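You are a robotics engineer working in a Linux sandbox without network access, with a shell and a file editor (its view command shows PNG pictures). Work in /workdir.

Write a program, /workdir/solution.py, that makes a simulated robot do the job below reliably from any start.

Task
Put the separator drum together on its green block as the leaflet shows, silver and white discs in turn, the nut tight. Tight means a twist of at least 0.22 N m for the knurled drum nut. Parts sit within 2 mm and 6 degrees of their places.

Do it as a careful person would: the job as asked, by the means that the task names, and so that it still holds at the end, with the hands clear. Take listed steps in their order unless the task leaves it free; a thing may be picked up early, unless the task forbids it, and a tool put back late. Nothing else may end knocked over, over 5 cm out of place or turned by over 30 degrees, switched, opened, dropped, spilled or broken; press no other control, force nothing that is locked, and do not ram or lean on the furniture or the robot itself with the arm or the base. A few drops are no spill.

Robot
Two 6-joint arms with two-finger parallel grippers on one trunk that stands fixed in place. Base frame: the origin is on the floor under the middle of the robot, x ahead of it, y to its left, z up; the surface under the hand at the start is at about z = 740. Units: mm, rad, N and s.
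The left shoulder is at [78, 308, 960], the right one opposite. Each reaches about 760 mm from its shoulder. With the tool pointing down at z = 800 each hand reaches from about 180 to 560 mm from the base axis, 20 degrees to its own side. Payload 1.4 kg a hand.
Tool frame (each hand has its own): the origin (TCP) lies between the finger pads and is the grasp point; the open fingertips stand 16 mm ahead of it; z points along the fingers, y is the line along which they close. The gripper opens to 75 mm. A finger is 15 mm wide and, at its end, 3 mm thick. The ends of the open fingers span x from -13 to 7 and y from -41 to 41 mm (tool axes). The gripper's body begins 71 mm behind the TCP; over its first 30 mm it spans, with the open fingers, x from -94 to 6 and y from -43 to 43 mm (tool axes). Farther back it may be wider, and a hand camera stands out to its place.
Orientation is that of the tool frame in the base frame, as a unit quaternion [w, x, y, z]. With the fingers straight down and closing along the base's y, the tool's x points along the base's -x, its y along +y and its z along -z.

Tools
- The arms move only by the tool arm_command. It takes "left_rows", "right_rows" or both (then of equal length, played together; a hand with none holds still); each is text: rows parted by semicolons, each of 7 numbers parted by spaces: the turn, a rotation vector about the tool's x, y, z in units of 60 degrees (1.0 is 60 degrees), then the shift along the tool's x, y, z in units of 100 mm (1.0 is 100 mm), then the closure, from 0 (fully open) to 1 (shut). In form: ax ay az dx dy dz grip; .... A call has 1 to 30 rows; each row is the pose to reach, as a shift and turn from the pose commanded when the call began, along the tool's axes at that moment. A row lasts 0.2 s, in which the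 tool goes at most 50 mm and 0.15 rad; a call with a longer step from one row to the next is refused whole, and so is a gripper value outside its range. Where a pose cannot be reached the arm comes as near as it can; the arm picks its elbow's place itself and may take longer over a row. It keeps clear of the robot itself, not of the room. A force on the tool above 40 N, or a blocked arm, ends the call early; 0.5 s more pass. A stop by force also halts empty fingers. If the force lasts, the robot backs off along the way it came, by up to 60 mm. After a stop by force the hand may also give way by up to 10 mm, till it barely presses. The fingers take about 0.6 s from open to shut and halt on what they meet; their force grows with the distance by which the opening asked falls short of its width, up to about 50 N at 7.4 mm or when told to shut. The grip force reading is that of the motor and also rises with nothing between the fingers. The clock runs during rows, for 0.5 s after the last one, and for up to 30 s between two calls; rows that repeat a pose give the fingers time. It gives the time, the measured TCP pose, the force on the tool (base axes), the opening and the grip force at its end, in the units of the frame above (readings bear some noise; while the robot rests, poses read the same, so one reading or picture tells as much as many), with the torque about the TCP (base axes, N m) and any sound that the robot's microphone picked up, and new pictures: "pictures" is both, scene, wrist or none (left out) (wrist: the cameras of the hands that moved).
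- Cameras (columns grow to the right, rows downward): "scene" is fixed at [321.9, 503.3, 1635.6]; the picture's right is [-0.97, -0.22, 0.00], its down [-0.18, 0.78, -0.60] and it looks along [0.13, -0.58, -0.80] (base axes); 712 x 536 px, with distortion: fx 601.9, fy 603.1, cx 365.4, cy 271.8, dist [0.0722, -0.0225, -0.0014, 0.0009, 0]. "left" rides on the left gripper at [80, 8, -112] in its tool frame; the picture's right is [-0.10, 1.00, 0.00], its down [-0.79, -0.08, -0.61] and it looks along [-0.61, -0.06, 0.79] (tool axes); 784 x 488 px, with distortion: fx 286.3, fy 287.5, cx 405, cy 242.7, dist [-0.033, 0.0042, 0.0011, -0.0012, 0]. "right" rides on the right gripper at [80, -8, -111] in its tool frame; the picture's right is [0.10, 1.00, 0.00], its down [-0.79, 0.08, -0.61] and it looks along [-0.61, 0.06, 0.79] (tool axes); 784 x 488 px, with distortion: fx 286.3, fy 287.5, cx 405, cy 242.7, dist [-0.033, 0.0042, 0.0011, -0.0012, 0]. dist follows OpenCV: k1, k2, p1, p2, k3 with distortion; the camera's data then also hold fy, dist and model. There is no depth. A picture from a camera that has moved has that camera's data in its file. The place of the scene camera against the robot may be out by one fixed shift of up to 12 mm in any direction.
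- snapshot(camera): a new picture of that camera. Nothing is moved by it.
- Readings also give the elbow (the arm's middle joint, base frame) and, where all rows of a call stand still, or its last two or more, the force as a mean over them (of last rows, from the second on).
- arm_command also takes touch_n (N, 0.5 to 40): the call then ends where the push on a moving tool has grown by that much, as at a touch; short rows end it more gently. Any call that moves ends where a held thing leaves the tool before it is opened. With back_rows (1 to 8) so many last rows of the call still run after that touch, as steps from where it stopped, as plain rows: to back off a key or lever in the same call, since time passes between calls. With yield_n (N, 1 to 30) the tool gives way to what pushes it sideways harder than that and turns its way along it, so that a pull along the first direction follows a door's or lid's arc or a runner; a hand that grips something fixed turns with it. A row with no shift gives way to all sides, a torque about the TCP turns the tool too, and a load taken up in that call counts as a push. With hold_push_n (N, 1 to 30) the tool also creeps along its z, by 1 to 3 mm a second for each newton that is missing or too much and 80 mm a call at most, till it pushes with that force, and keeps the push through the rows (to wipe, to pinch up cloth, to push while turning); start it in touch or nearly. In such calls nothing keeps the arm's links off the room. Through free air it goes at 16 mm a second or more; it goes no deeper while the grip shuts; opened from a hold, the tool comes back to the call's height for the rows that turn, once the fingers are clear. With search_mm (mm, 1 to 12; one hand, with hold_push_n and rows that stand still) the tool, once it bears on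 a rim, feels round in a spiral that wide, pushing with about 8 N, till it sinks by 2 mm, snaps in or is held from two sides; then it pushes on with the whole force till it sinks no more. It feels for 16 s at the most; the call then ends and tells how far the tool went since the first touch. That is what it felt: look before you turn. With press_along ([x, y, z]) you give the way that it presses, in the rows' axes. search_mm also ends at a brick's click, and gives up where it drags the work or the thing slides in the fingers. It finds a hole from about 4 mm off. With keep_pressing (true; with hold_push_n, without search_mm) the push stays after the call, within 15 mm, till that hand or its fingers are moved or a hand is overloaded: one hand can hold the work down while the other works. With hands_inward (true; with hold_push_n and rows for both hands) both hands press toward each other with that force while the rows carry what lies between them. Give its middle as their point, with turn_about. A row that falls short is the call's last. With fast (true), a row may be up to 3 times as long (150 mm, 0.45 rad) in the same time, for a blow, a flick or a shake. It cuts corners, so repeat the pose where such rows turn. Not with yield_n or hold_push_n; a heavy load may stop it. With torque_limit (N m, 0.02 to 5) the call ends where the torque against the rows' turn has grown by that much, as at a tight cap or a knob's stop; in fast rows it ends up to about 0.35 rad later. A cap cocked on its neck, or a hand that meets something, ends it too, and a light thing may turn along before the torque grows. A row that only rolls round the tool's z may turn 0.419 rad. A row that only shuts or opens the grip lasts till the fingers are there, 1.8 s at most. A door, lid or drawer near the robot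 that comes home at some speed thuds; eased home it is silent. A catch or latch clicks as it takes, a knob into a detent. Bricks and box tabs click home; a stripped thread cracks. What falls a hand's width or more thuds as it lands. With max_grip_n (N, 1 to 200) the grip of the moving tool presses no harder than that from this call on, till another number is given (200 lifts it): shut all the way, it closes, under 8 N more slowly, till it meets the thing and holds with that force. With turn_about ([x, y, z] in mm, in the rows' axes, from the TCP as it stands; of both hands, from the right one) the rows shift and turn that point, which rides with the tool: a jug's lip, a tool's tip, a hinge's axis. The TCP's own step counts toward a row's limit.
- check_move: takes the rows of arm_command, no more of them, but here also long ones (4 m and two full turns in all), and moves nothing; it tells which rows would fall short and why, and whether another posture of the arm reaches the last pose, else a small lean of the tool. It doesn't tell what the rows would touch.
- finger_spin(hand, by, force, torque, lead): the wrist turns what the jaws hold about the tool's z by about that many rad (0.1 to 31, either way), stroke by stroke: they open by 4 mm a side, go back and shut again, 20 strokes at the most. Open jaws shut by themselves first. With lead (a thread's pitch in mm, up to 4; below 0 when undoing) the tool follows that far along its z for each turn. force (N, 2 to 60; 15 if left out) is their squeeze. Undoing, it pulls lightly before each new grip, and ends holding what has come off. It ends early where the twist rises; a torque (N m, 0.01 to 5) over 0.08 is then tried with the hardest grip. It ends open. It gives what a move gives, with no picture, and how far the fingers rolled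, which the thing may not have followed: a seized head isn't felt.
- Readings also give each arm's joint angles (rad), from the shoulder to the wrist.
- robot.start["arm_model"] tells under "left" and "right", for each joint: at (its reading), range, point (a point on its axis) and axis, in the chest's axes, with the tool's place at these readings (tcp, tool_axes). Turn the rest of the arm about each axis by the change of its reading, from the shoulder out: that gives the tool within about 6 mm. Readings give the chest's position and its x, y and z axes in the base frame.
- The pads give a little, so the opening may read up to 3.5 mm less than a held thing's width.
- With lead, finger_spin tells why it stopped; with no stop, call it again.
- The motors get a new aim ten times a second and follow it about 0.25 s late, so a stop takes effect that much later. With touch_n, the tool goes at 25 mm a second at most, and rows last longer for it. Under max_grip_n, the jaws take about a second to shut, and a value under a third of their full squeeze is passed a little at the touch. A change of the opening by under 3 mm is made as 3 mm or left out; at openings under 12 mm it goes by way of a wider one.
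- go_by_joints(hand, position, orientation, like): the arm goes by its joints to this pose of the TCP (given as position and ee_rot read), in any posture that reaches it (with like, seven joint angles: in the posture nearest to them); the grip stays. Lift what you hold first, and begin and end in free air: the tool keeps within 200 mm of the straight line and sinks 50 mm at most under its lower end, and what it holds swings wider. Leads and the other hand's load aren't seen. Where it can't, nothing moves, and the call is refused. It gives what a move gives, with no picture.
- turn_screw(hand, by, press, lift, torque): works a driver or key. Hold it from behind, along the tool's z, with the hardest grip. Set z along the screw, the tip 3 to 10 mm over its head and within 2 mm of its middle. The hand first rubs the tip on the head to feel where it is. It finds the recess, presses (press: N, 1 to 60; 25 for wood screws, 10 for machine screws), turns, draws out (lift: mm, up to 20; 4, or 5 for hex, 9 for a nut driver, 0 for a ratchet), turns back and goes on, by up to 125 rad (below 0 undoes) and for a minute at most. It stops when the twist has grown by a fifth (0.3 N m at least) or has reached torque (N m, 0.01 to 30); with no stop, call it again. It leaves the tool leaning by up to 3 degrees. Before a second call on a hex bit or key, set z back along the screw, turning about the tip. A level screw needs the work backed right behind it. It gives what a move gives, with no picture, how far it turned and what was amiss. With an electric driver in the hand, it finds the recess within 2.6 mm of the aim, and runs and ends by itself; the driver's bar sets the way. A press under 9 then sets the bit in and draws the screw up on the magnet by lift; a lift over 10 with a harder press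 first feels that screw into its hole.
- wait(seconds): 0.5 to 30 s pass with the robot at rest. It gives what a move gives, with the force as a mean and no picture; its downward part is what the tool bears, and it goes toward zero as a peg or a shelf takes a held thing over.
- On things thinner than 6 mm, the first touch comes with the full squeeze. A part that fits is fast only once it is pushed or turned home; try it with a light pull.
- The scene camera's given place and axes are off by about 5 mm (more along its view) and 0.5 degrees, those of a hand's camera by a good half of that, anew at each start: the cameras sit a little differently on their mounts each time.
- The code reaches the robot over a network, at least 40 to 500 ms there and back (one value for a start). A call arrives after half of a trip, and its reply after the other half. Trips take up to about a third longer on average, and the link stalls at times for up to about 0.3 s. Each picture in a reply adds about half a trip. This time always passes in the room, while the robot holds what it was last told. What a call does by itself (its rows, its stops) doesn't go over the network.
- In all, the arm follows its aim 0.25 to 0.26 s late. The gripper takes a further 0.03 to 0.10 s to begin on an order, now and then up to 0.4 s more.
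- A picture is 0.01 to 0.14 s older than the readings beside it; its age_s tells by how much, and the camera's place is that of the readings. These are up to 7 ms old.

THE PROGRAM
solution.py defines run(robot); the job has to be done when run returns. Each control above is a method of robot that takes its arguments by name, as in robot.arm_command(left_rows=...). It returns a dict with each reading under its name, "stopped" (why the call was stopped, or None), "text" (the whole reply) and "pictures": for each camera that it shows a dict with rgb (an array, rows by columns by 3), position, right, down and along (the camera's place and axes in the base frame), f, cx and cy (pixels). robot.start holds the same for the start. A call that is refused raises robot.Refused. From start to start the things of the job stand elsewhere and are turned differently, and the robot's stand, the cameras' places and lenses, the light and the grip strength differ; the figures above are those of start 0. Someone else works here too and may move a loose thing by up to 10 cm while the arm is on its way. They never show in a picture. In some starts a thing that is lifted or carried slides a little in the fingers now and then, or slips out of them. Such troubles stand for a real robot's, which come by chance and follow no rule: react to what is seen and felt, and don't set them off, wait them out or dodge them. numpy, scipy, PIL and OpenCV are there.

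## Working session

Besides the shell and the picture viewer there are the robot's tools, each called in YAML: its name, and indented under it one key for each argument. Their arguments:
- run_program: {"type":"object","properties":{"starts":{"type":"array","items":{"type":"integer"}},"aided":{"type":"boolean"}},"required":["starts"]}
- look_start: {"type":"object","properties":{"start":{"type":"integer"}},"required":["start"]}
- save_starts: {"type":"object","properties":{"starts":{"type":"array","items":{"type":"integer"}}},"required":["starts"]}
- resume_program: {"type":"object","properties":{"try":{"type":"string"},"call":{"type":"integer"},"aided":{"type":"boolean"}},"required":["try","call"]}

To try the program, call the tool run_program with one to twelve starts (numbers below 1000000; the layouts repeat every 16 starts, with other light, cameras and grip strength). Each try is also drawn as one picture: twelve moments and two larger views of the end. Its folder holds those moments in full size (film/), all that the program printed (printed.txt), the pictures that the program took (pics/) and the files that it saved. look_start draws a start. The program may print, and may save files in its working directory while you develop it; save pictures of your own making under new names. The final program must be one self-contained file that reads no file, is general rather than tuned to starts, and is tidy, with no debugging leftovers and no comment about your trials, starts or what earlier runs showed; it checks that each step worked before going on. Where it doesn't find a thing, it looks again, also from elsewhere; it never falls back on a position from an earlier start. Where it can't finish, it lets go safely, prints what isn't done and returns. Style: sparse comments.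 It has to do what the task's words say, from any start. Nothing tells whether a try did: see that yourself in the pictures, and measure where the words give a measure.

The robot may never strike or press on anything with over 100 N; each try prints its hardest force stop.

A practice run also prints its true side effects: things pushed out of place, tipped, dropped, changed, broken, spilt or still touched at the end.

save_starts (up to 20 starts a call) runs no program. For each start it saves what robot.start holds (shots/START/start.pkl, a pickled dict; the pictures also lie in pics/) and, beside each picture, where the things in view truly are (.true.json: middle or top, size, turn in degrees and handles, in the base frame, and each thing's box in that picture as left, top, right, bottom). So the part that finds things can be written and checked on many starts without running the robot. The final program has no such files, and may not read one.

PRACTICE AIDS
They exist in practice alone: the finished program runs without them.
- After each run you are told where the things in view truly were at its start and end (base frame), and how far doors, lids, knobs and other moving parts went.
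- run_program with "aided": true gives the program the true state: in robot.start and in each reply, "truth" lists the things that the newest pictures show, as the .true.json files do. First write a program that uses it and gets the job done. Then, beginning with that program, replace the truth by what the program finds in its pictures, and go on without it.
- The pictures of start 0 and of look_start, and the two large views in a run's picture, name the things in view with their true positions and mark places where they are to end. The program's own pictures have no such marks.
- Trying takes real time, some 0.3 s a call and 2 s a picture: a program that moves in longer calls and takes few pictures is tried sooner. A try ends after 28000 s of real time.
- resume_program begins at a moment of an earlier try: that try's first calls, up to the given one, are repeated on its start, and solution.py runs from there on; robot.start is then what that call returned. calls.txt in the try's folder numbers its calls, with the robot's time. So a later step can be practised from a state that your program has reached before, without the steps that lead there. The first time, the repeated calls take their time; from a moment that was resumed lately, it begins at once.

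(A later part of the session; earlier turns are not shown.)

```bash
cd /workdir; sed -n '/right [0-9]/,$p' runs/010_start0/events.txt | sed 's/ dis[0-9]*\/[0-9]*//g; s/{.*}//; s/  */ /g' | cut -c1-150 | head -120
```

```text
 5 right 3.4225158357993655 30
 6 move r t13 [ 553.4 -270.4 864. ] d [157.5 0.8 -52.8] err [-1. 1.8 0.3 0.2 -0. 0.2] lag [-10 25 8 -13 -10 -14] 
 7 grip r (55,) 55.0 0.0 shift [-0. -0.1 -0.1]
 8 look r jump [ 0. 1.1 -2.8] hol53/7 bot54/4
 9 move r t18 [ 550.8 -270.2 811.9] d [ -1.7 -2.6 -49.5] err [ 1. -0.1 1.8 0. -0.2 0. ] lag [ -8 25 13 -15 14 -13] 
 10 look r jump [-0.2 -0.2 -0.9] hol60/3 nut48/2 bot53/0
 11 move r t20 [ 551. -270.4 800. ] d [ -0.5 0.1 -12.9] err [ 0.5 0.4 0.4 -0.2 -0.2 0. ] lag [ 6 24 11 -12 9 13] 
 12 grip r (0, 200) 12.0 49.6 shift [ 0. 0.2 -1. ]
 13 move r t24 [ 551.5 -269.7 829.3] d [ 0. 0. 30.] err [-0.4 -0.1 -1.7 -0.1 0.2 -0. ] lag [ 8 -38 -22 3 12 13] 
 14 look r jump [ 0.2 -0.5 1.2] hol62/3 bot53/0
 14 held drum bottom seen local [18.8 0.2 47.8] at [ 558.8 -270.1 778. ] tilt 0.4 open 12.0 true tilt 0 err [ 3.2 0.6 -1.7]
 15 move r t30 [448.1 -83.3 852.6] d [-103.2 187.1 23.8] err [ 0.1 1.2 -1.4 -0.3 0. -0. ] lag [ 4 18 14 -27 9 10] 
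 16 look r jump [-1.1 -0.9 1.1] blo61/3 bot54/0 con46/2
 16 held drum bottom seen local [18.7 0.2 47.8] at [454.1 -79.4 801.6] tilt 0.5 open 12.0 true tilt 1 err [ 1.8 -0.1 0.1]
 17 move l t35 [371.1 0.7 815.4] d [ -25.1 -228.2 -100.5] err [-0.7 0.3 -1.5 0.1 0.2 0.1] lag [ 7 16 12 -15 -13 -16] 
 18 look l jump [ 2. 3.8 -3.3] blo56/3 cov53/2 bot46/3 con67/1
 18 held drum bottom seen local [19. 0.2 47.3] at [452.3 -80.2 801.5] tilt 0.4 open 12.0 true tilt 1 err [ 1.5 -0.8 0. ]
 18 foot 49 49 0.6621450273767981 true 71.07123907827642
 19 move r t38 [449.4 -85.2 852. ] d [ 3.6 -1.8 0.1] err [ 0.5 -0.2 -2.4 0.1 0.1 -0.3] lag [ -7 14 -23 9 -14 -17] 
 20 look l jump [-0.4 0. -0.3] blo59/1 cov55/0 bot48/2 con67/1
 20 held drum bottom seen local [19. 0.2 47.3] at [454.8 -81.3 798.1] tilt 0.6 open 12.0 true tilt 0 err [ 1.4 -1.1 0.5]
 20 foot 73 71 1.2757288580098338 true 71.30516891044897
 21 move r t41 [450.8 -86.5 852.1] d [ 1. -0.2 3.6] err [-1. -0.4 -2.1 -0.1 0. 0.1] lag [ -8 16 -30 12 -17 -14] 
 22 look l jump [-0.5 0.1 -0.4] blo60/0 cov54/0 bot50/1 con67/0
 22 held drum bottom seen local [19.1 0.2 47.2] at [454.4 -81.5 799.6] tilt 0.1 open 12.0 true tilt 1 err [ 1.7 -1.3 0.1]
 22 foot 72 72 2.090637154410347 true 70.9523468128408
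 23 move l t48 [307.5 389.1 945.3] d [-64.1 384.2 135.4] err [ 0.1 0.9 -1.6 0.1 0.5 0.2] lag [ -8 11 -17 11 12 -12] 
 23 need 13.524922157061155
 24 move r t50 [449.2 -84.8 840.1] d [-1.2 2.7 -9.9] err [ 0.8 -0.8 0.1 -0. 0.2 -0.2] lag [ 10 -37 16 -30 12 11] 
 25 look r jump [-0.2 0.7 -0.3] blo50/5 bot54/1 con40/4
 25 held drum bottom seen local [19. 0.2 47.3] at [455.5 -80.3 789.5] tilt 0.3 open 12.0 true tilt 1 err [ 1.5 0.2 -0. ]
 26 move r t53 [451.5 -84. 818.8] d [ 1.6 1. -21.1] err [ 0.7 0.3 0.5 -0.1 -0.1 -0.1] lag [-11 16 17 -29 -19 11] 
 29 trim 0.82 -> 0.31 in 3
 30 look r jump [-0.4 0.4 -0.4] blo53/6 bot53/0 con40/2
 30 held drum bottom seen local [19. 0.2 47.3] at [456.5 -79. 768.2] tilt 0.3 open 12.0 true tilt 1 err [ 1.6 0.5 -0.4]
 32 dip True [1.6 1.2 4.8] -> [-0.3 0.1 -5.7] lag [ 0 21 -5 2 -1 -1]
 33 move r t61 [449.5 -85.1 806.6] d [-0.4 -0.8 -1.7] err [-0.2 0.5 -0.5 -0. 0.1 0.1] lag [ -9 -37 17 -30 -14 -13] 
 33 left -0.4950092548854137
 34 grip r (28.4,) 28.0 0.1 shift [3.5 0.9 2.6]
 35 move r t65 [452.8 -83.7 884.3] d [ 0. 0. 75.5] err [ 1.3 -0.7 0.5 0. 0.2 -0.1] lag [ -5 -36 -14 10 -11 -14] 
 36 look r jump [0. 0.3 0.4] blo47/2 bot56/0 con45/4
 36 == REPORT drum bottom seen local [ 0. 0.3 16.6] tilt 0.4 ('drum bottom', array([-1., 0., 48.]), [756.0, 845.0], 0, 20.0, [64.0, 64.0, 89.0])
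 36 PLAN sealing ring right -23.75344405865067 20
 37 move r t72 [ 427. -355.2 810.1] d [ -27.1 -271. -75.1] err [-1. -1.6 -0.5 -0.1 0. -0.2] lag [ -6 20 13 -14 10 13] 
 38 grip r (81,) 74.8 0.0 shift [-0. 0. -0.3]
 39 look r jump [0.2 1.2 0.4] hol75/3 rin50/1 cov50/7
 40 move r t76 [ 428.3 -355.7 784.4] d [ 2. -0.2 -25.3] err [-0.2 0.3 -1.1 0.1 -0.1 -0.1] lag [ 8 19 12 -10 13 -19] 
 41 look r jump [ 0. -0.1 0.4] hol71/4 rin47/1 nut48/1 cov48/4
 42 move r t79 [ 428.1 -355.7 772.6] d [ -0.1 -0.2 -11.1] err [-1.2 1. -1.2 0.1 0.3 -0. ] lag [ 6 17 12 -14 13 -18] 
 43 grip r (0, 3) 51.9 4.9 shift [ 0.7 -1.2 -1.4]
 44 !! arm_command stopped in row 7 (right hand): the held thing left the tool; the commanded pose is now the measured one ['stopped in row 7 (right h
 45 Traceback (most recent call last):
 File "solution.py", line 1116, in run
 try: f(Spy(robot))
 ~^^^^^^^^^^^^
 File "solution.py", line 1155, in run
 part(J,W.all(RING)[0],[(0,17.5,dict(gap=6,depth=1))],13.4,3)
 ~~~~^^^^^^^^^^^^^^^^^^^^^^^^^^^^^^^^^^^^^^^^^^^^^^^^^^^^^^^^
 File "solution.py", line 1146, in part
 J.pick(arm,thing,h,p); hd=arm.heading(b.pose.p)
 ~~~~~~^^^^^^^^^^^^^^^
 File "solution.py", line 998, in pick
 arm.move(arm.pose + UP * 30, speed=8, free=False)
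 ~~~~~~~~^^^^^^^^^^^^^^^^^^^^^^^^^^^^^^^^^^^^^^^^^
 File "solution.py", line 1093, in g
 r = f(self, *a, **k); after(self, r, ctx, *a, **k); return r
 File "solution.py", line 805, in move
 self.send(aims + aims[-1:] * 2)
 ~~~~~~~~~^^^^^^^^^^^^^^^^^^^^^^
 File "solution.py", line 777, in send
 raise Interrupted(reply["stopped"] or f"the hand fell short")
<run_path>.Interrupted: stopped in row 7 (right hand): the held thing left the tool; the commanded pose is now the measured one
```

```bash
cd /workdir && wc -l src/*.py x3.py && cat mk.sh
```

```text
  128 src/a_arm.py
  286 src/b_vision.py
  220 src/c_world.py
  228 src/d_hand.py
  203 src/e_job.py
   72 src/old_a_arm.py
  174 src/old_b_vision.py
   56 src/t_arm.py
   62 src/x_dev.py
   32 x3.py
 1461 total
cd /workdir; cat src/a_arm.py src/b_vision.py src/c_world.py src/d_hand.py src/e_job.py src/x_dev.py $1 > solution.py; python3 -m py_compile solution.py
```

```bash
cd /workdir && cat src/a_arm.py src/b_vision.py
```

```text
"""Assembles the separator drum: hand cameras fit the parts' edges, a Kalman filter ties arms and parts together."""
import cv2
import numpy as np
from scipy.linalg import block_diag
from scipy.spatial.transform import Rotation

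UP = np.array([0.0, 0.0, 1.0])
JOINTS = [0, 1, 3, 4, 5, 6]


class Trouble(Exception):
    pass


# ---------------------------------------------------------------- geometry

def rot(vector):
    return cv2.Rodrigues(np.asarray(vector, float))[0]


def rotvec(matrix):
    return Rotation.from_matrix(matrix).as_rotvec()


def turn(degrees):
    return rot(UP * np.radians(degrees))


def norm(v):
    return np.linalg.norm(v, axis=-1)


def unit(v):
    return v / np.maximum(norm(v), 1e-9)[..., None]


def wrap(degrees, period=360):
    return (degrees + period / 2) % period - period / 2


def bearing(v):
    return np.degrees(np.arctan2(v[1], v[0]))


def tool_axes(heading, pitch):
    """Fingers down, their tips leaning by pitch toward heading (degrees)."""
    return turn(heading) @ rot([0, -np.radians(pitch), 0]) @ np.diag([-1.0, 1.0, -1.0])


class Pose:
    def __init__(self, R, p):
        self.R, self.p = np.array(R, float), np.array(p, float)

    def __matmul__(self, other):
        return Pose(self.R @ other.R, self.R @ other.p + self.p)

    def __add__(self, shift):
        return Pose(self.R, self.p + shift)

    def inverse(self):
        return Pose(self.R.T, -self.R.T @ self.p)

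    def out(self, points):
        return points @ self.R.T + self.p

    def into(self, points):
        return (points - self.p) @ self.R

    def nudged(self, step):
        """Shifted by step[:3] and turned about its own origin by step[3:]."""
        return Pose(rot(step[3:]) @ self.R, self.p + step[:3])

    def minus(self, other):
        return np.r_[self.p - other.p, rotvec(self.R @ other.R.T)]

    @property
    def tilt(self):
        return np.degrees(np.arccos(np.clip(self.R[2, 2], -1, 1)))

    @property
    def yaw(self):
        return bearing(self.R[:, 1]) - 90


def upright(p, yaw=0.0):
    return Pose(turn(yaw), p)


class Chain:
    def __init__(self, start, side):
        model = start["arm_model"][side]
        origin, axes = np.array(start["chest position"]), np.array(start["chest axes"])
        self.at = np.array(model["at"])[JOINTS]
        self.limits = np.array(model["range"])[JOINTS]
        self.points = np.array(model["point"])[JOINTS] @ axes + origin
        self.axes = unit(np.array(model["axis"])[JOINTS] @ axes)
        self.tcp = np.array(model["tcp"]) @ axes + origin
        self.tool = rot(rotvec((np.array(model["tool_axes"]) @ axes).T))

    def forward(self, q):
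        """The tool's pose and its Jacobian."""
        R, t, axes, points = np.eye(3), np.zeros(3), [], []
        for axis, point, angle in zip(self.axes, self.points, q - self.at):
            axes.append(R @ axis)
            points.append(R @ point + t)
            step = rot(axis * angle)
            R, t = R @ step, t + R @ (point - step @ point)
        p, axes = R @ self.tcp + t, np.array(axes)
        return Pose(R @ self.tool, p), np.vstack([np.cross(axes, p - np.array(points)).T, axes.T])

    def inverse(self, goal, q):
        q, weight = q.copy(), np.array([1, 1, 1, 200, 200, 200.0])
        for _ in range(25):
            pose, J = self.forward(q)
            error = goal.minus(pose) * weight
            if np.abs(error).max() < 0.005:
                return q
            J = J * weight[:, None]
            step = np.linalg.solve(J.T @ J + 4 * np.eye(6), J.T @ error)
            q += step * min(1, 0.4 / np.abs(step).max())
        return None

    def room(self, q):
        """The least angle by which q stays within the joints' ranges and short of a stretched elbow."""
        if q is None:
            return -1.0
        return min((q[2] - 0.3) / 2, np.min(q - self.limits[:, 0]), np.min(self.limits[:, 1] - q))


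# ---------------------------------------------------------------- shapes

def circle(r, z, count):
    a = np.linspace(0, 2 * np.pi, count, endpoint=False)
    return np.c_[r * np.cos(a), r * np.sin(a), np.full(count, z)], np.c_[-np.sin(a), np.cos(a), 0 * a]


def stroke(start, end, spacing):
    count = int(np.clip(norm(end - start) / spacing, 2, 22))
    along = (np.arange(count)[:, None] + 0.5) / count
    return start + along * (end - start), np.tile(unit(end - start), (count, 1))


class Round:
    """A turned part given by its section (radius, height), anticlockwise.

    Creases index the corners that always show, contours those that show only against the background,
    flanks the sides that give a silhouette; skin is a circle on the surface where its colour is read.
    """

    def __init__(self, section, creases, contours, flanks, skin):
        self.section, self.creases, self.contours, self.flanks = np.array(section, float), creases, contours, flanks
        self.radius, self.height = self.section.max(axis=0)
        self.skin = circle(*skin, 36)[0]
        solid = np.zeros((int(self.height * 4) + 4, int(self.radius * 4) + 4), np.uint8)
        cv2.fillPoly(solid, [np.round(self.section * 4 + [0, 1]).astype(np.int32)], 1)
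        self.solid = cv2.erode(solid, np.ones((3, 3), np.uint8)) > 0

    def contains(self, points):
        row = np.clip(points[..., 2] * 4 + 1.5, 0, self.solid.shape[0] - 1).astype(int)
        column = np.minimum(np.hypot(points[..., 0], points[..., 1]) * 4 + 0.5, self.solid.shape[1] - 1).astype(int)
        return self.solid[row, column]

    def edges(self, eye):
        lines = []
        for i in self.creases + self.contours:
            r, z = self.section[i]
            points, tangents = circle(r, z, int(np.clip(3 * r, 24, 72)))
            if i in self.contours:
                outward, rise = points[:, :2] @ eye[:2] / r - r, eye[2] - z
                before, after = self.section[i] - self.section[i - 1], self.section[i + 1] - self.section[i]
                keep = (before[1] * outward > before[0] * rise) != (after[1] * outward > after[0] * rise)
                points, tangents = points[keep], tangents[keep]
            lines.append((points, tangents))
        for i in self.flanks:
            (r0, z0), (r1, z1) = self.section[i:i + 2]
            cosine = (r0 + (r1 - r0) / (z1 - z0) * (eye[2] - z0)) / max(np.hypot(eye[0], eye[1]), 1e-6)
            for side in (-1, 1) if abs(cosine) < 0.95 else ():
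                a = np.arctan2(eye[1], eye[0]) + side * np.arccos(cosine)
                way = np.array([np.cos(a), np.sin(a), 0])
                lines.append(stroke(r0 * way + z0 * UP, r1 * way + z1 * UP, 2.2))
        return lines


class Torus(Round):
    def __init__(self, middle, wall):
        a = np.linspace(0, 2 * np.pi, 12, endpoint=False)
        super().__init__(np.c_[middle + wall * np.cos(a), wall + wall * np.sin(a)], [], [], [], (middle, 1.8 * wall))
        self.line, self.wall = circle(middle, wall, 72), wall

    def edges(self, eye):
        points, tangents = self.line
        aside = self.wall * unit(np.cross(tangents, eye - points))
        return [(points + aside, tangents), (points - aside, tangents)]


class Blocky:
    """Boxes (half x, half y, bottom, top) less hollows; rims (half x, half y, height, post) show as edges."""

    def __init__(self, boxes, hollows, rims, skin):
        self.boxes, self.hollows, self.lines = boxes, hollows, []
        self.radius = max(np.hypot(box[0], box[1]) for box in boxes)
        self.height = max(box[3] for box in boxes)
        self.skin = circle(*skin, 36)[0]
        for a, b, z, post in rims:
            corners = np.array([[a, b, z], [-a, b, z], [-a, -b, z], [a, -b, z]], float)
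            for start, end in zip(corners, np.roll(corners, -1, axis=0)):
                self.lines.append(stroke(start + 0.06 * (end - start), end - 0.06 * (end - start), 2.2))
                if post:
                    self.lines.append(stroke(start, start + post * UP, 1.2))

    def contains(self, points):
        x, y, z = np.abs(points[..., 0]), np.abs(points[..., 1]), points[..., 2]

        def within(boxes, skin):
            return np.any([(x < a - skin) & (y < b - skin) & (z > low + skin) & (z < high - skin)
                           for a, b, low, high in boxes], axis=0)
        return within(self.boxes, 0.3) & ~within(self.hollows, -0.3)

    def edges(self, eye):
        return self.lines


def hidden(points, eye, shape, pose):
    """Which of the points lie behind the shape, seen from the eye."""
    start, way = pose.into(points), unit(eye - points) @ pose.R
    middle, size = UP * shape.height / 2, np.hypot(shape.radius, shape.height / 2)
    along = np.sum((middle - start) * way, axis=1)
    near = (norm(start + along[:, None] * way - middle) < size) & (along > -size)
    result = np.zeros(len(points), bool)
    if near.any():
        t = np.maximum(along[near] - size, 1.0)[:, None] + np.arange(0, 2 * size, 1.2)
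        result[near] = shape.contains(start[near, None] + t[..., None] * way[near, None]).any(axis=1)
    return result


def hand_hulls(opening):
    """Convex pieces of a hand, as corner points in its tool frame."""
    cuts = [(16, -5, 2.7), (-12, -25, 7.4), (-30, -38, 15), (-50, -64, 24), (-72, -94, 24)]
    rings = [[(6.5, 0, z), (6.5, thick, z), (far, 0, z), (far, min(thick, 6), z)] for z, far, thick in cuts]
    hulls = [(np.array(a + b) + [0, opening / 2, 0]) * [1, side, 1] for side in (-1, 1) for a, b in zip(rings, rings[1:])]
    return hulls + [np.array([(x, y, z) for x in (8, -94) for y in (-50, 50) for z in (-68, -125)], float)]


def finger_edges(opening):
    """The fingers' outlines as the hand's own camera sees them, in the tool frame."""
    outer = [(6.5, 2.47, 15), (6.5, 5.19, 0), (6.5, 7.37, -12), (6.5, 14.96, -30), (6.5, 23.26, -50)]
    pairs = [*zip(outer, outer[1:]), ((-8.32, 0, 12), (-33.82, 0, -25)), ((6.5, 0.6, 14.87), (6.5, 2.4, 14.87))]
    return [stroke(*((np.array(pair) + [0, opening / 2, 0]) * [1, side, 1]), 2.2) for side in (-1, 1) for pair in pairs]


# ---------------------------------------------------------------- pictures

class Sighting:
    """A fitted pose with its score and its normal equations (info, pull) about the expected pose."""

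    def __init__(self, pose, score=0.0, share=0.0, info=None, pull=None, strain=0.0):
        self.pose, self.score, self.share, self.info, self.pull, self.strain = pose, score, share, info, pull, strain


class View:
    def __init__(self, picture):
        self.focal = np.array([picture["f"], picture.get("fy", picture["f"])])
        self.middle = np.array([picture["cx"], picture["cy"]])
        self.dist = np.array(picture.get("dist", np.zeros(5)), float)
        axes = np.array([picture[key] for key in ("right", "down", "along")]).T
        self.camera = Pose(rot(rotvec(axes)), picture["position"])
        self.smooth = cv2.GaussianBlur(picture["rgb"].astype(np.float32), (0, 0), 0.7)
        self.free = np.zeros(self.smooth.shape[:2], np.uint8)
        self.free[4:-4, 4:-4] = 1
        self.grain = None

    def project(self, points):
        local = self.camera.into(points)
        depth = np.maximum(local[..., 2], 5.0)
        x, y = np.clip(local[..., 0] / depth, -2.2, 2.2), np.clip(local[..., 1] / depth, -2.2, 2.2)
        k1, k2, p1, p2, k3 = self.dist
        r2 = x * x + y * y
        gain = 1 + r2 * (k1 + r2 * (k2 + r2 * k3))
        bent = np.stack([x * gain + 2 * p1 * x * y + p2 * (r2 + 2 * x * x),
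                         y * gain + p1 * (r2 + 2 * y * y) + 2 * p2 * x * y], axis=-1)
        return bent * self.focal + self.middle

    def gradient(self, points):
        """Pixels per mm: for each point a 2 x 3 matrix."""
        return np.stack([self.project(points + 0.1 * axis) - self.project(points) for axis in np.eye(3)], axis=-1) / 0.1

    def on_level(self, uv, z):
        matrix = np.array([[self.focal[0], 0, self.middle[0]], [0, self.focal[1], self.middle[1]], [0, 0, 1]])
        xy = cv2.undistortPoints(np.array(uv, float).reshape(-1, 1, 2), matrix, self.dist)[:, 0]
        rays = np.c_[xy, np.ones(len(xy))] @ self.camera.R.T
        return self.camera.p + rays * ((z - self.camera.p[2]) / np.minimum(rays[:, 2], -0.05))[:, None]

    def sample(self, image, uv, mode=cv2.INTER_LINEAR):
        if len(uv) == 0:
            return np.zeros(uv.shape[:-1] + image.shape[2:])
        flat = uv.reshape(len(uv), -1, 2).astype(np.float32)
        return cv2.remap(image, flat, None, mode).reshape(uv.shape[:-1] + image.shape[2:])

    def shows(self, uv):
        return self.sample(self.free, uv, cv2.INTER_NEAREST) > 0

    def blank(self, hulls, margin):
        for hull in hulls:
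            if self.camera.into(hull)[:, 2].min() > 10:
                corners = cv2.convexHull(np.round(self.project(hull)).astype(np.int32))
                cv2.fillConvexPoly(self.free, corners, 0)
                cv2.polylines(self.free, [corners], True, 0, 2 * margin)

    def visible(self, points, bodies):
        seen = self.shows(self.project(points))
        for shape, pose in bodies:
            seen[seen] = ~hidden(points[seen], self.camera.p, shape, pose)
        return seen

    def trace(self, points, tangents):
        uv = self.project(points)
        return uv, unit(self.project(points + 0.2 * tangents) - uv)[:, ::-1] * [-1, 1]

    def outline(self, shape, pose, others=()):
        """Visible edge points and tangents in the shape's frame, and their share of those that face the camera."""
        points, tangents = (np.vstack(column) for column in zip(*shape.edges(pose.into(self.camera.p))))
        facing = ~hidden(pose.out(points), self.camera.p, shape, pose)
        points, tangents = points[facing], tangents[facing]
        seen = self.visible(pose.out(points), others)
        return points[seen], tangents[seen], seen.mean()

    def colours(self, shape, pose, others=()):
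        points = pose.out(shape.skin)
        return self.sample(self.smooth, self.project(points[self.visible(points, [(shape, pose), *others])]))

    def edge_near(self, uv, normals, reach):
        """Offset along each normal to the likeliest edge within reach (pixels), and its strength from 0 to 1."""
        offsets = np.arange(-np.ceil(reach) - 1.5, np.ceil(reach) + 1.6, 0.5)
        line = uv[:, None] + offsets[:, None] * normals[:, None]
        side = (normals[:, ::-1] * [1, -1])[:, None]
        colours = sum(self.sample(self.smooth, line + s * side) for s in (-1, 0, 1)) / 3
        slope = norm(colours[:, 2:] - colours[:, :-2]) / (colours[:, 1:-1].mean(axis=2) + 60)
        left, mid, right = slope[:, :-2], slope[:, 1:-1], slope[:, 2:]
        peak = (mid >= left) & (mid > right) & self.shows(line[:, 2:-2])
        where = offsets[2:-2] + 0.25 * (right - left) / np.maximum(2 * mid - left - right, 1e-6) * peak
        strength = peak * np.clip((mid - 0.015) / (mid + 0.04), 0, 1)
        best = np.argmax(strength * np.exp(-2 * (where / reach) ** 2), axis=1)[:, None]
        return np.take_along_axis(where, best, 1)[:, 0], np.take_along_axis(strength, best, 1)[:, 0]

    def agreement(self, uv, normals):
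        """How well the picture's gradients follow the normals, from -1 to 1."""
        if self.grain is None:
            soft = cv2.GaussianBlur(self.smooth, (0, 0), 0.6)
            gx, gy = (cv2.Sobel(soft, cv2.CV_32F, *d) / (soft.mean(axis=2, keepdims=True) + 60) for d in ((1, 0), (0, 1)))
            doubled = np.dstack([(gx * gx - gy * gy).sum(axis=2), (2 * gx * gy).sum(axis=2)])
            doubled *= (self.free / (norm(doubled) + 0.06))[..., None]
            self.grain = cv2.GaussianBlur(doubled.astype(np.float32), (0, 0), 1.0)
        grain = self.sample(self.grain, uv)
        return grain[..., 0] * (normals[:, 0] ** 2 - normals[:, 1] ** 2) + grain[..., 1] * 2 * normals[:, 0] * normals[:, 1]

    def slide(self, shape, pose, offsets, others=()):
        """The agreement of the shape's outline with the picture for each shift in pixels."""
        points, tangents, share = self.outline(shape, pose, others)
        if len(points) < 15:
            return np.zeros(len(offsets))
        thin = max(1, len(points) // 90)
        uv, normals = self.trace(pose.out(points[::thin]), tangents[::thin] @ pose.R.T)
        return self.agreement(uv + offsets[:, None], normals).mean(axis=1) * share ** 0.3

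    def fit(self, shape, expected, spread, start, others=(), reaches=(4, 3, 2.5, 2, 1.5, 1.5)):
        """Refines start on the picture's edges; spread is the covariance about the expected pose."""
        pose, prior = start, np.linalg.inv(spread + 1e-9 * np.eye(6))
        for count, reach in enumerate(reaches):
            if count % 3 == 0:
                local, tangents, share = self.outline(shape, pose, others)
                if len(local) < 15:
                    return Sighting(pose)
            points = pose.out(local)
            uv, normals = self.trace(points, tangents @ pose.R.T)
            offset, strength = self.edge_near(uv, normals, reach)
            strength = strength * np.clip(0.3 + 1.4 * self.agreement(uv + offset[:, None] * normals, normals), 0, 1)
            push = np.einsum("ni,nij->nj", normals, self.gradient(points))
            J = np.c_[push, np.cross(points - pose.p, push)]
            off, step = pose.minus(expected), np.zeros(6)
            for _ in range(3):
                weight = strength / (1 + ((offset - J @ step) / (reach / 3)) ** 2) * min(3, 400 / len(J))
                info, pull = J.T @ (J * weight[:, None]), J.T @ (weight * (offset + J @ off))
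                step = np.linalg.solve(info + prior, pull) - off
            pose = expected.nudged(off + step)
        score = np.mean(strength * np.exp(-((offset - J @ step) / 0.9) ** 2))
        return Sighting(pose, score, share, info, pull, (off + step) @ prior @ (off + step))

    def track(self, shape, expected, spread, others=()):
        """The best fit within the spread."""
        arm = expected.R @ UP * shape.height / 3
        G = self.gradient(expected.p + arm)
        H = np.c_[G, np.cross(arm, G)]
        blur = H @ spread @ H.T + np.eye(2)
        reach = np.minimum(3.5 * np.sqrt(np.diag(blur)), 70)
        offsets = np.stack(np.meshgrid(*(np.arange(-(r // 1.5), r // 1.5 + 1) * 1.5 for r in reach)), -1).reshape(-1, 2)
        strain = np.sum(offsets @ np.linalg.inv(blur) * offsets, axis=1)
        offsets, strain = offsets[strain < 14], strain[strain < 14]
        scores = self.slide(shape, expected, offsets, others) - 0.005 * strain
        fits = []
        for i in peaks(offsets, scores, 4, 3):
            if scores[i] > 0.7 * scores.max() or not fits:
                start = expected.nudged(spread @ H.T @ np.linalg.solve(blur, offsets[i]))
                fits.append(self.fit(shape, expected, spread, start, others))
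        return max(fits, key=lambda fit: fit.score - 0.003 * fit.strain)


def peaks(places, scores, apart, count):
    """Indices of the best scores whose places lie apart."""
    left, found = np.ones(len(scores), bool), []
    while left.any() and len(found) < count:
        found.append(np.flatnonzero(left)[np.argmax(scores[left])])
        left &= norm(places - places[found[-1]]) > apart
    return found
```

```bash
cd /workdir && cat src/c_world.py
```

```text
# ---------------------------------------------------------------- the parts

TABLE, BOARD = 740.0, 750.0


class Kind:
    """A sort of part: how many there are, where they rest (height, doubt), a test of their colour,
    and how they are taken: the fingertips' height on the part, its width there and the squeeze."""

    def __init__(self, name, shape, count, level, tint, grip=(0, 0, 0), weight=0.0):
        self.name, self.shape, self.count, self.level, self.tint = name, shape, count, level, tint
        (self.low, self.width, self.squeeze), self.weight = grip, weight

    def matches(self, colours):
        return self.tint(colours[..., 0] + 5, colours[..., 1] + 5, colours[..., 2] + 5)


def pale(r, g, b):
    return (r < 1.7 * g) & (b < 1.25 * g) & (r > 0.75 * g) & (g > 45)


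BLOCK = Kind("block", Blocky([(59.3, 49.4, 0, 14.2), (33.9, 33.9, 13, 23.7)], [(15.75, 15.75, 16, 40)],
                             [(33.9, 33.9, 23.7, 0), (15.75, 15.75, 23.7, 0), (59.3, 49.4, 14.2, 0)], (27, 24)),
             1, (TABLE, 0.3), lambda r, g, b: (g > 1.08 * r) & (g > 1.1 * b))
BOTTOM = Kind("drum bottom", Round([(0, 7.3), (32, 7.3), (32, 13.4), (25, 13.4), (25, 15.5), (6.2, 19.3), (6.2, 76.3),
                                    (5.5, 76.3), (5.5, 87.3), (4.9, 88.3), (0, 88.3)], [2, 4, 9], [1], [5, 7], (28.5, 13.5)),
              1, (BOARD - 3, 5), pale, (38, 12.4, 200), 0.6)
RING = Kind("sealing ring", Torus(27.5, 2.1), 1, (BOARD + 9, 0.5), lambda r, g, b: (r < 80) & (g < 80) & (b < 80),
            (-1.5, 59, 3))
HOLDER = Kind("disc holder", Round([(6.3, 0), (22.7, 0), (22.7, 0.5), (12, 11), (9, 11), (9, 48), (7.8, 50), (6.3, 50)],
                                   [1, 7], [5, 6], [2, 4], (17, 6.3)),
              1, (BOARD, 0.5), lambda r, g, b: (b > 1.5 * r) & (b > 1.22 * g), (24, 18, 25), 0.1)
DISC = Kind("disc", Round([(9.8, 0), (24, 0), (24, 1.4), (14.1, 12.2), (9.8, 12.2)], [3, 4], [1, 2], [2], (19, 7)),
            7, (BOARD + 12, 0.4), pale, (-6, 48, 25), 0.1)
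CONE = Kind("red cone", Round([(9.7, 0), (24, 0), (24, 1.4), (14.1, 12), (12.5, 12), (12.5, 21.7), (9.7, 21.7)],
                              [5, 6], [1, 2], [2, 4], (19, 7)),
            1, (BOARD + 12, 0.4), lambda r, g, b: (r > 1.7 * g) & (r > 1.7 * b), (-6, 48, 25), 0.1)
COVER = Kind("drum cover", Round([(6.9, 0), (29.6, 0), (29.6, 35.6), (16.2, 49), (16.2, 58.4), (6.9, 58.4)],
                                 [2, 4, 5], [1], [1, 2, 3], (23, 42.4)),
             1, (BOARD - 3, 5), pale, (14, 59, 40), 0.7)
NUT = Kind("drum nut", Round([(5.9, 0), (16.4, 0), (16.4, 13.2), (5.9, 13.2)], [2, 3], [1], [1], (11, 13.3)),
           1, (BOARD, 0.5), lambda r, g, b: (r > 1.35 * b) & (g > 1.2 * b), (3.5, 34, 30), 0.4)
KINDS = [BLOCK, CONE, HOLDER, RING, NUT, COVER, BOTTOM, DISC]
FOOT = Blocky([(14.5, 14.5, 0, 7.3)], [(0, 0, 0, 0)], [(14.5, 14.5, 0, 6.8)], (10, 0))


# ---------------------------------------------------------------- what is known

class Belief:
    """A Kalman filter; each node owns a slice of its error state."""

    def __init__(self):
        self.P, self.nodes = np.zeros((0, 0)), []

    def enrol(self, node, doubts):
        node.index = len(self.P) + np.arange(len(doubts))
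        self.P = block_diag(self.P, np.diag(np.square(doubts)))
        self.nodes.append(node)

    def loosen(self, index, doubts, keep=1.0):
        self.P[index] *= np.reshape(keep, (-1, 1))
        self.P[:, index] *= keep
        self.P[index, index] += np.square(doubts)

    def update(self, H, info, pull):
        gain = self.P @ H.T @ np.linalg.inv(np.eye(len(H)) + info @ H @ self.P @ H.T)
        change = gain @ pull
        self.P = self.P - gain @ info @ H @ self.P
        self.P = (self.P + self.P.T) / 2
        for node in self.nodes:
            node.correct(change[node.index])


def about(twists, lever):
    """Twists (columns) taken at a point that lies by lever from their own."""
    return np.vstack([twists[:3] + np.cross(twists[3:].T, lever).T, twists[3:]])


class Node:
    """A pose that rides on its parent (None: the room)."""

    def __init__(self, belief, parent, local, doubts):
        self.belief, self.parent, self.local = belief, parent, local
        belief.enrol(self, doubts)

    @property
    def pose(self):
        return self.parent.pose @ self.local if self.parent else self.local

    def correct(self, change):
        self.local = self.local.nudged(change)

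    def jacobian(self, point):
        J = self.parent.jacobian(point) if self.parent else np.zeros((6, len(self.belief.P)))
        R = self.parent.pose.R if self.parent else np.eye(3)
        J[:, self.index] += about(block_diag(R, R), point - self.pose.p)
        return J

    def against(self, other):
        """How the error state moves this node relative to the other."""
        point = self.pose.p
        return self.jacobian(point) - (other.jacobian(point) if other else 0)

    def loosen(self, doubts):
        self.belief.loosen(self.index, doubts)

    def hand_to(self, parent):
        frame = parent.pose if parent else upright([0, 0, 0])
        change = np.eye(len(self.belief.P))
        change[self.index] = block_diag(frame.R.T, frame.R.T) @ self.against(parent)
        self.belief.P = change @ self.belief.P @ change.T
        self.parent, self.local = parent, frame.inverse() @ self.pose

    def reset(self, parent, local, doubts):
        self.parent, self.local = parent, local
        self.belief.loosen(self.index, doubts, 0.0)


class Thing(Node):
    def __init__(self, belief, kind, pose, doubts):
        super().__init__(belief, None, pose, doubts)
        self.kind, self.shape = kind, kind.shape
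        self.seen, self.whiteness = None, []


def resting_doubts(kind):
    lean = 0.12 if kind is COVER else 0.004
    return np.array([12, 12, kind.level[1], lean, lean, 0.1 if kind is BLOCK else 0.001])


class World:
    def __init__(self):
        self.belief, self.things = Belief(), []

    def all(self, kind):
        return [thing for thing in self.things if thing.kind is kind]

    def bodies(self, but=None):
        return [(thing.shape, thing.pose) for thing in self.things if thing is not but]

    def sight(self, view, lens, thing):
        view.camera, H = lens.pose, thing.against(lens)
        return view.track(thing.shape, thing.pose, H @ self.belief.P @ H.T, self.bodies(thing))

    def plausible(self, view, kind, sighting, others, new=False):
        if sighting.score < (0.4 if new else 0.33) or sighting.share < (0.55 if new else 0.25) or sighting.strain > 30:
            return False
        colours = view.colours(kind.shape, sighting.pose, others)
        return kind.matches(colours).mean() > 0.4 if len(colours) >= 8 else not new

    def absorb(self, view, lens, thing, sighting):
        """Edges err together, so a fit is trusted no further than a fraction of a pixel in place and size."""
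        ray = thing.pose.p - lens.pose.p
        pixel = norm(ray) / view.focal[0]
        depth = 0.25 * pixel / min(thing.shape.radius, 35) * ray
        floor = block_diag((0.15 * pixel) ** 2 * np.eye(3) + np.outer(depth, depth), 0.004 ** 2 * np.eye(3))
        damp = np.linalg.inv(np.eye(6) + sighting.info @ floor)
        self.belief.update(thing.against(lens), damp @ sighting.info, damp @ sighting.pull)
        thing.seen, view.camera = sighting, lens.pose

    def observe(self, view, lens):
        """Fits the known things that the view shows, the plainest first."""
        def plainness(thing):
            share = view.outline(thing.shape, thing.pose, self.bodies(thing))[2]
            return (share > 0.25) * share * min(thing.shape.radius, 40) / norm(thing.pose.p - lens.pose.p)

        for thing in self.things:
            thing.seen = None
        ranked = sorted(((plainness(thing), thing) for thing in self.things), key=lambda pair: -pair[0])
        for size, thing in ranked:
            if size > 0.04:
                sighting = self.sight(view, lens, thing)
                if self.plausible(view, thing.kind, sighting, self.bodies(thing)):
                    self.absorb(view, lens, thing, sighting)

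    def candidates(self, view, kind, level):
        """Poses on the level where the picture looks most like the kind, found tile by tile."""
        shape, lift = kind.shape, UP * kind.shape.height / 3
        tinted = cv2.blur((kind.matches(view.smooth) * view.free).astype(np.float32), (41, 41))
        tiles = np.mgrid[12:view.free.shape[1]:24, 12:view.free.shape[0]:24].reshape(2, -1).T
        offsets = np.mgrid[-12:13:2, -12:13:2].reshape(2, -1).T
        poses, scores = [], []
        for tile, p in zip(tiles, view.on_level(tiles, level + lift[2]) - lift):
            if tinted[tile[1], tile[0]] < (0.3 if kind is BLOCK else 0.02) or norm(p - view.camera.p) > 480:
                continue
            for yaw in range(0, 180, 6) if kind is BLOCK else [0]:
                if 220 < p[0] < 720 and abs(p[1]) < 620:
                    score = view.slide(shape, upright(p, yaw), offsets)
                    poses.append(upright(view.on_level(tile + offsets[score.argmax()], level + lift[2])[0] - lift, yaw))
                    scores.append(score.max())
        places = np.array([pose.p for pose in poses])
        return [poses[i] for i in peaks(places, np.array(scores), 12, 4 + 2 * kind.count) if scores[i] > 0.12]

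    def discover(self, view, lens, kind, level=None):
        """Adds the things of a kind that the view shows and that are not known yet."""
        view.camera, doubts = lens.pose, resting_doubts(kind)
        found = []
        for pose in self.candidates(view, kind, level or kind.level[0]):
            H = lens.jacobian(pose.p)
            spread = np.diag(doubts ** 2) + H @ self.belief.P @ H.T
            sighting = view.fit(kind.shape, pose, spread, pose, self.bodies(), (6, 5, 4, 3, 3, 2, 2, 1.5, 1.5))
            if self.plausible(view, kind, sighting, self.bodies(), new=True):
                found.append((sighting, pose, view.camera))
        for sighting, pose, camera in sorted(found, key=lambda entry: -entry[0].score):
            view.camera = lens.pose
            middle = (view.camera @ camera.inverse() @ sighting.pose).p
            p = view.camera.p + (middle - view.camera.p) * (pose.p[2] - view.camera.p[2]) / (middle[2] - view.camera.p[2])
            crowded = any(norm((p - thing.pose.p)[:2]) < 0.6 * (kind.shape.radius + thing.shape.radius)
                          for thing in self.things if thing.pose.p[2] < pose.p[2] + 40)
            if crowded or len(self.all(kind)) >= kind.count:
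                continue
            thing = Thing(self.belief, kind, upright(p, pose.yaw), doubts)
            H = thing.against(lens)
            sighting = view.fit(kind.shape, thing.pose, H @ self.belief.P @ H.T, view.camera @ camera.inverse() @ sighting.pose,
                                self.bodies(), (3, 2, 1.5, 1.5))
            if self.plausible(view, kind, sighting, self.bodies(), new=True):
                self.things.append(thing)
                self.absorb(view, lens, thing, sighting)
```

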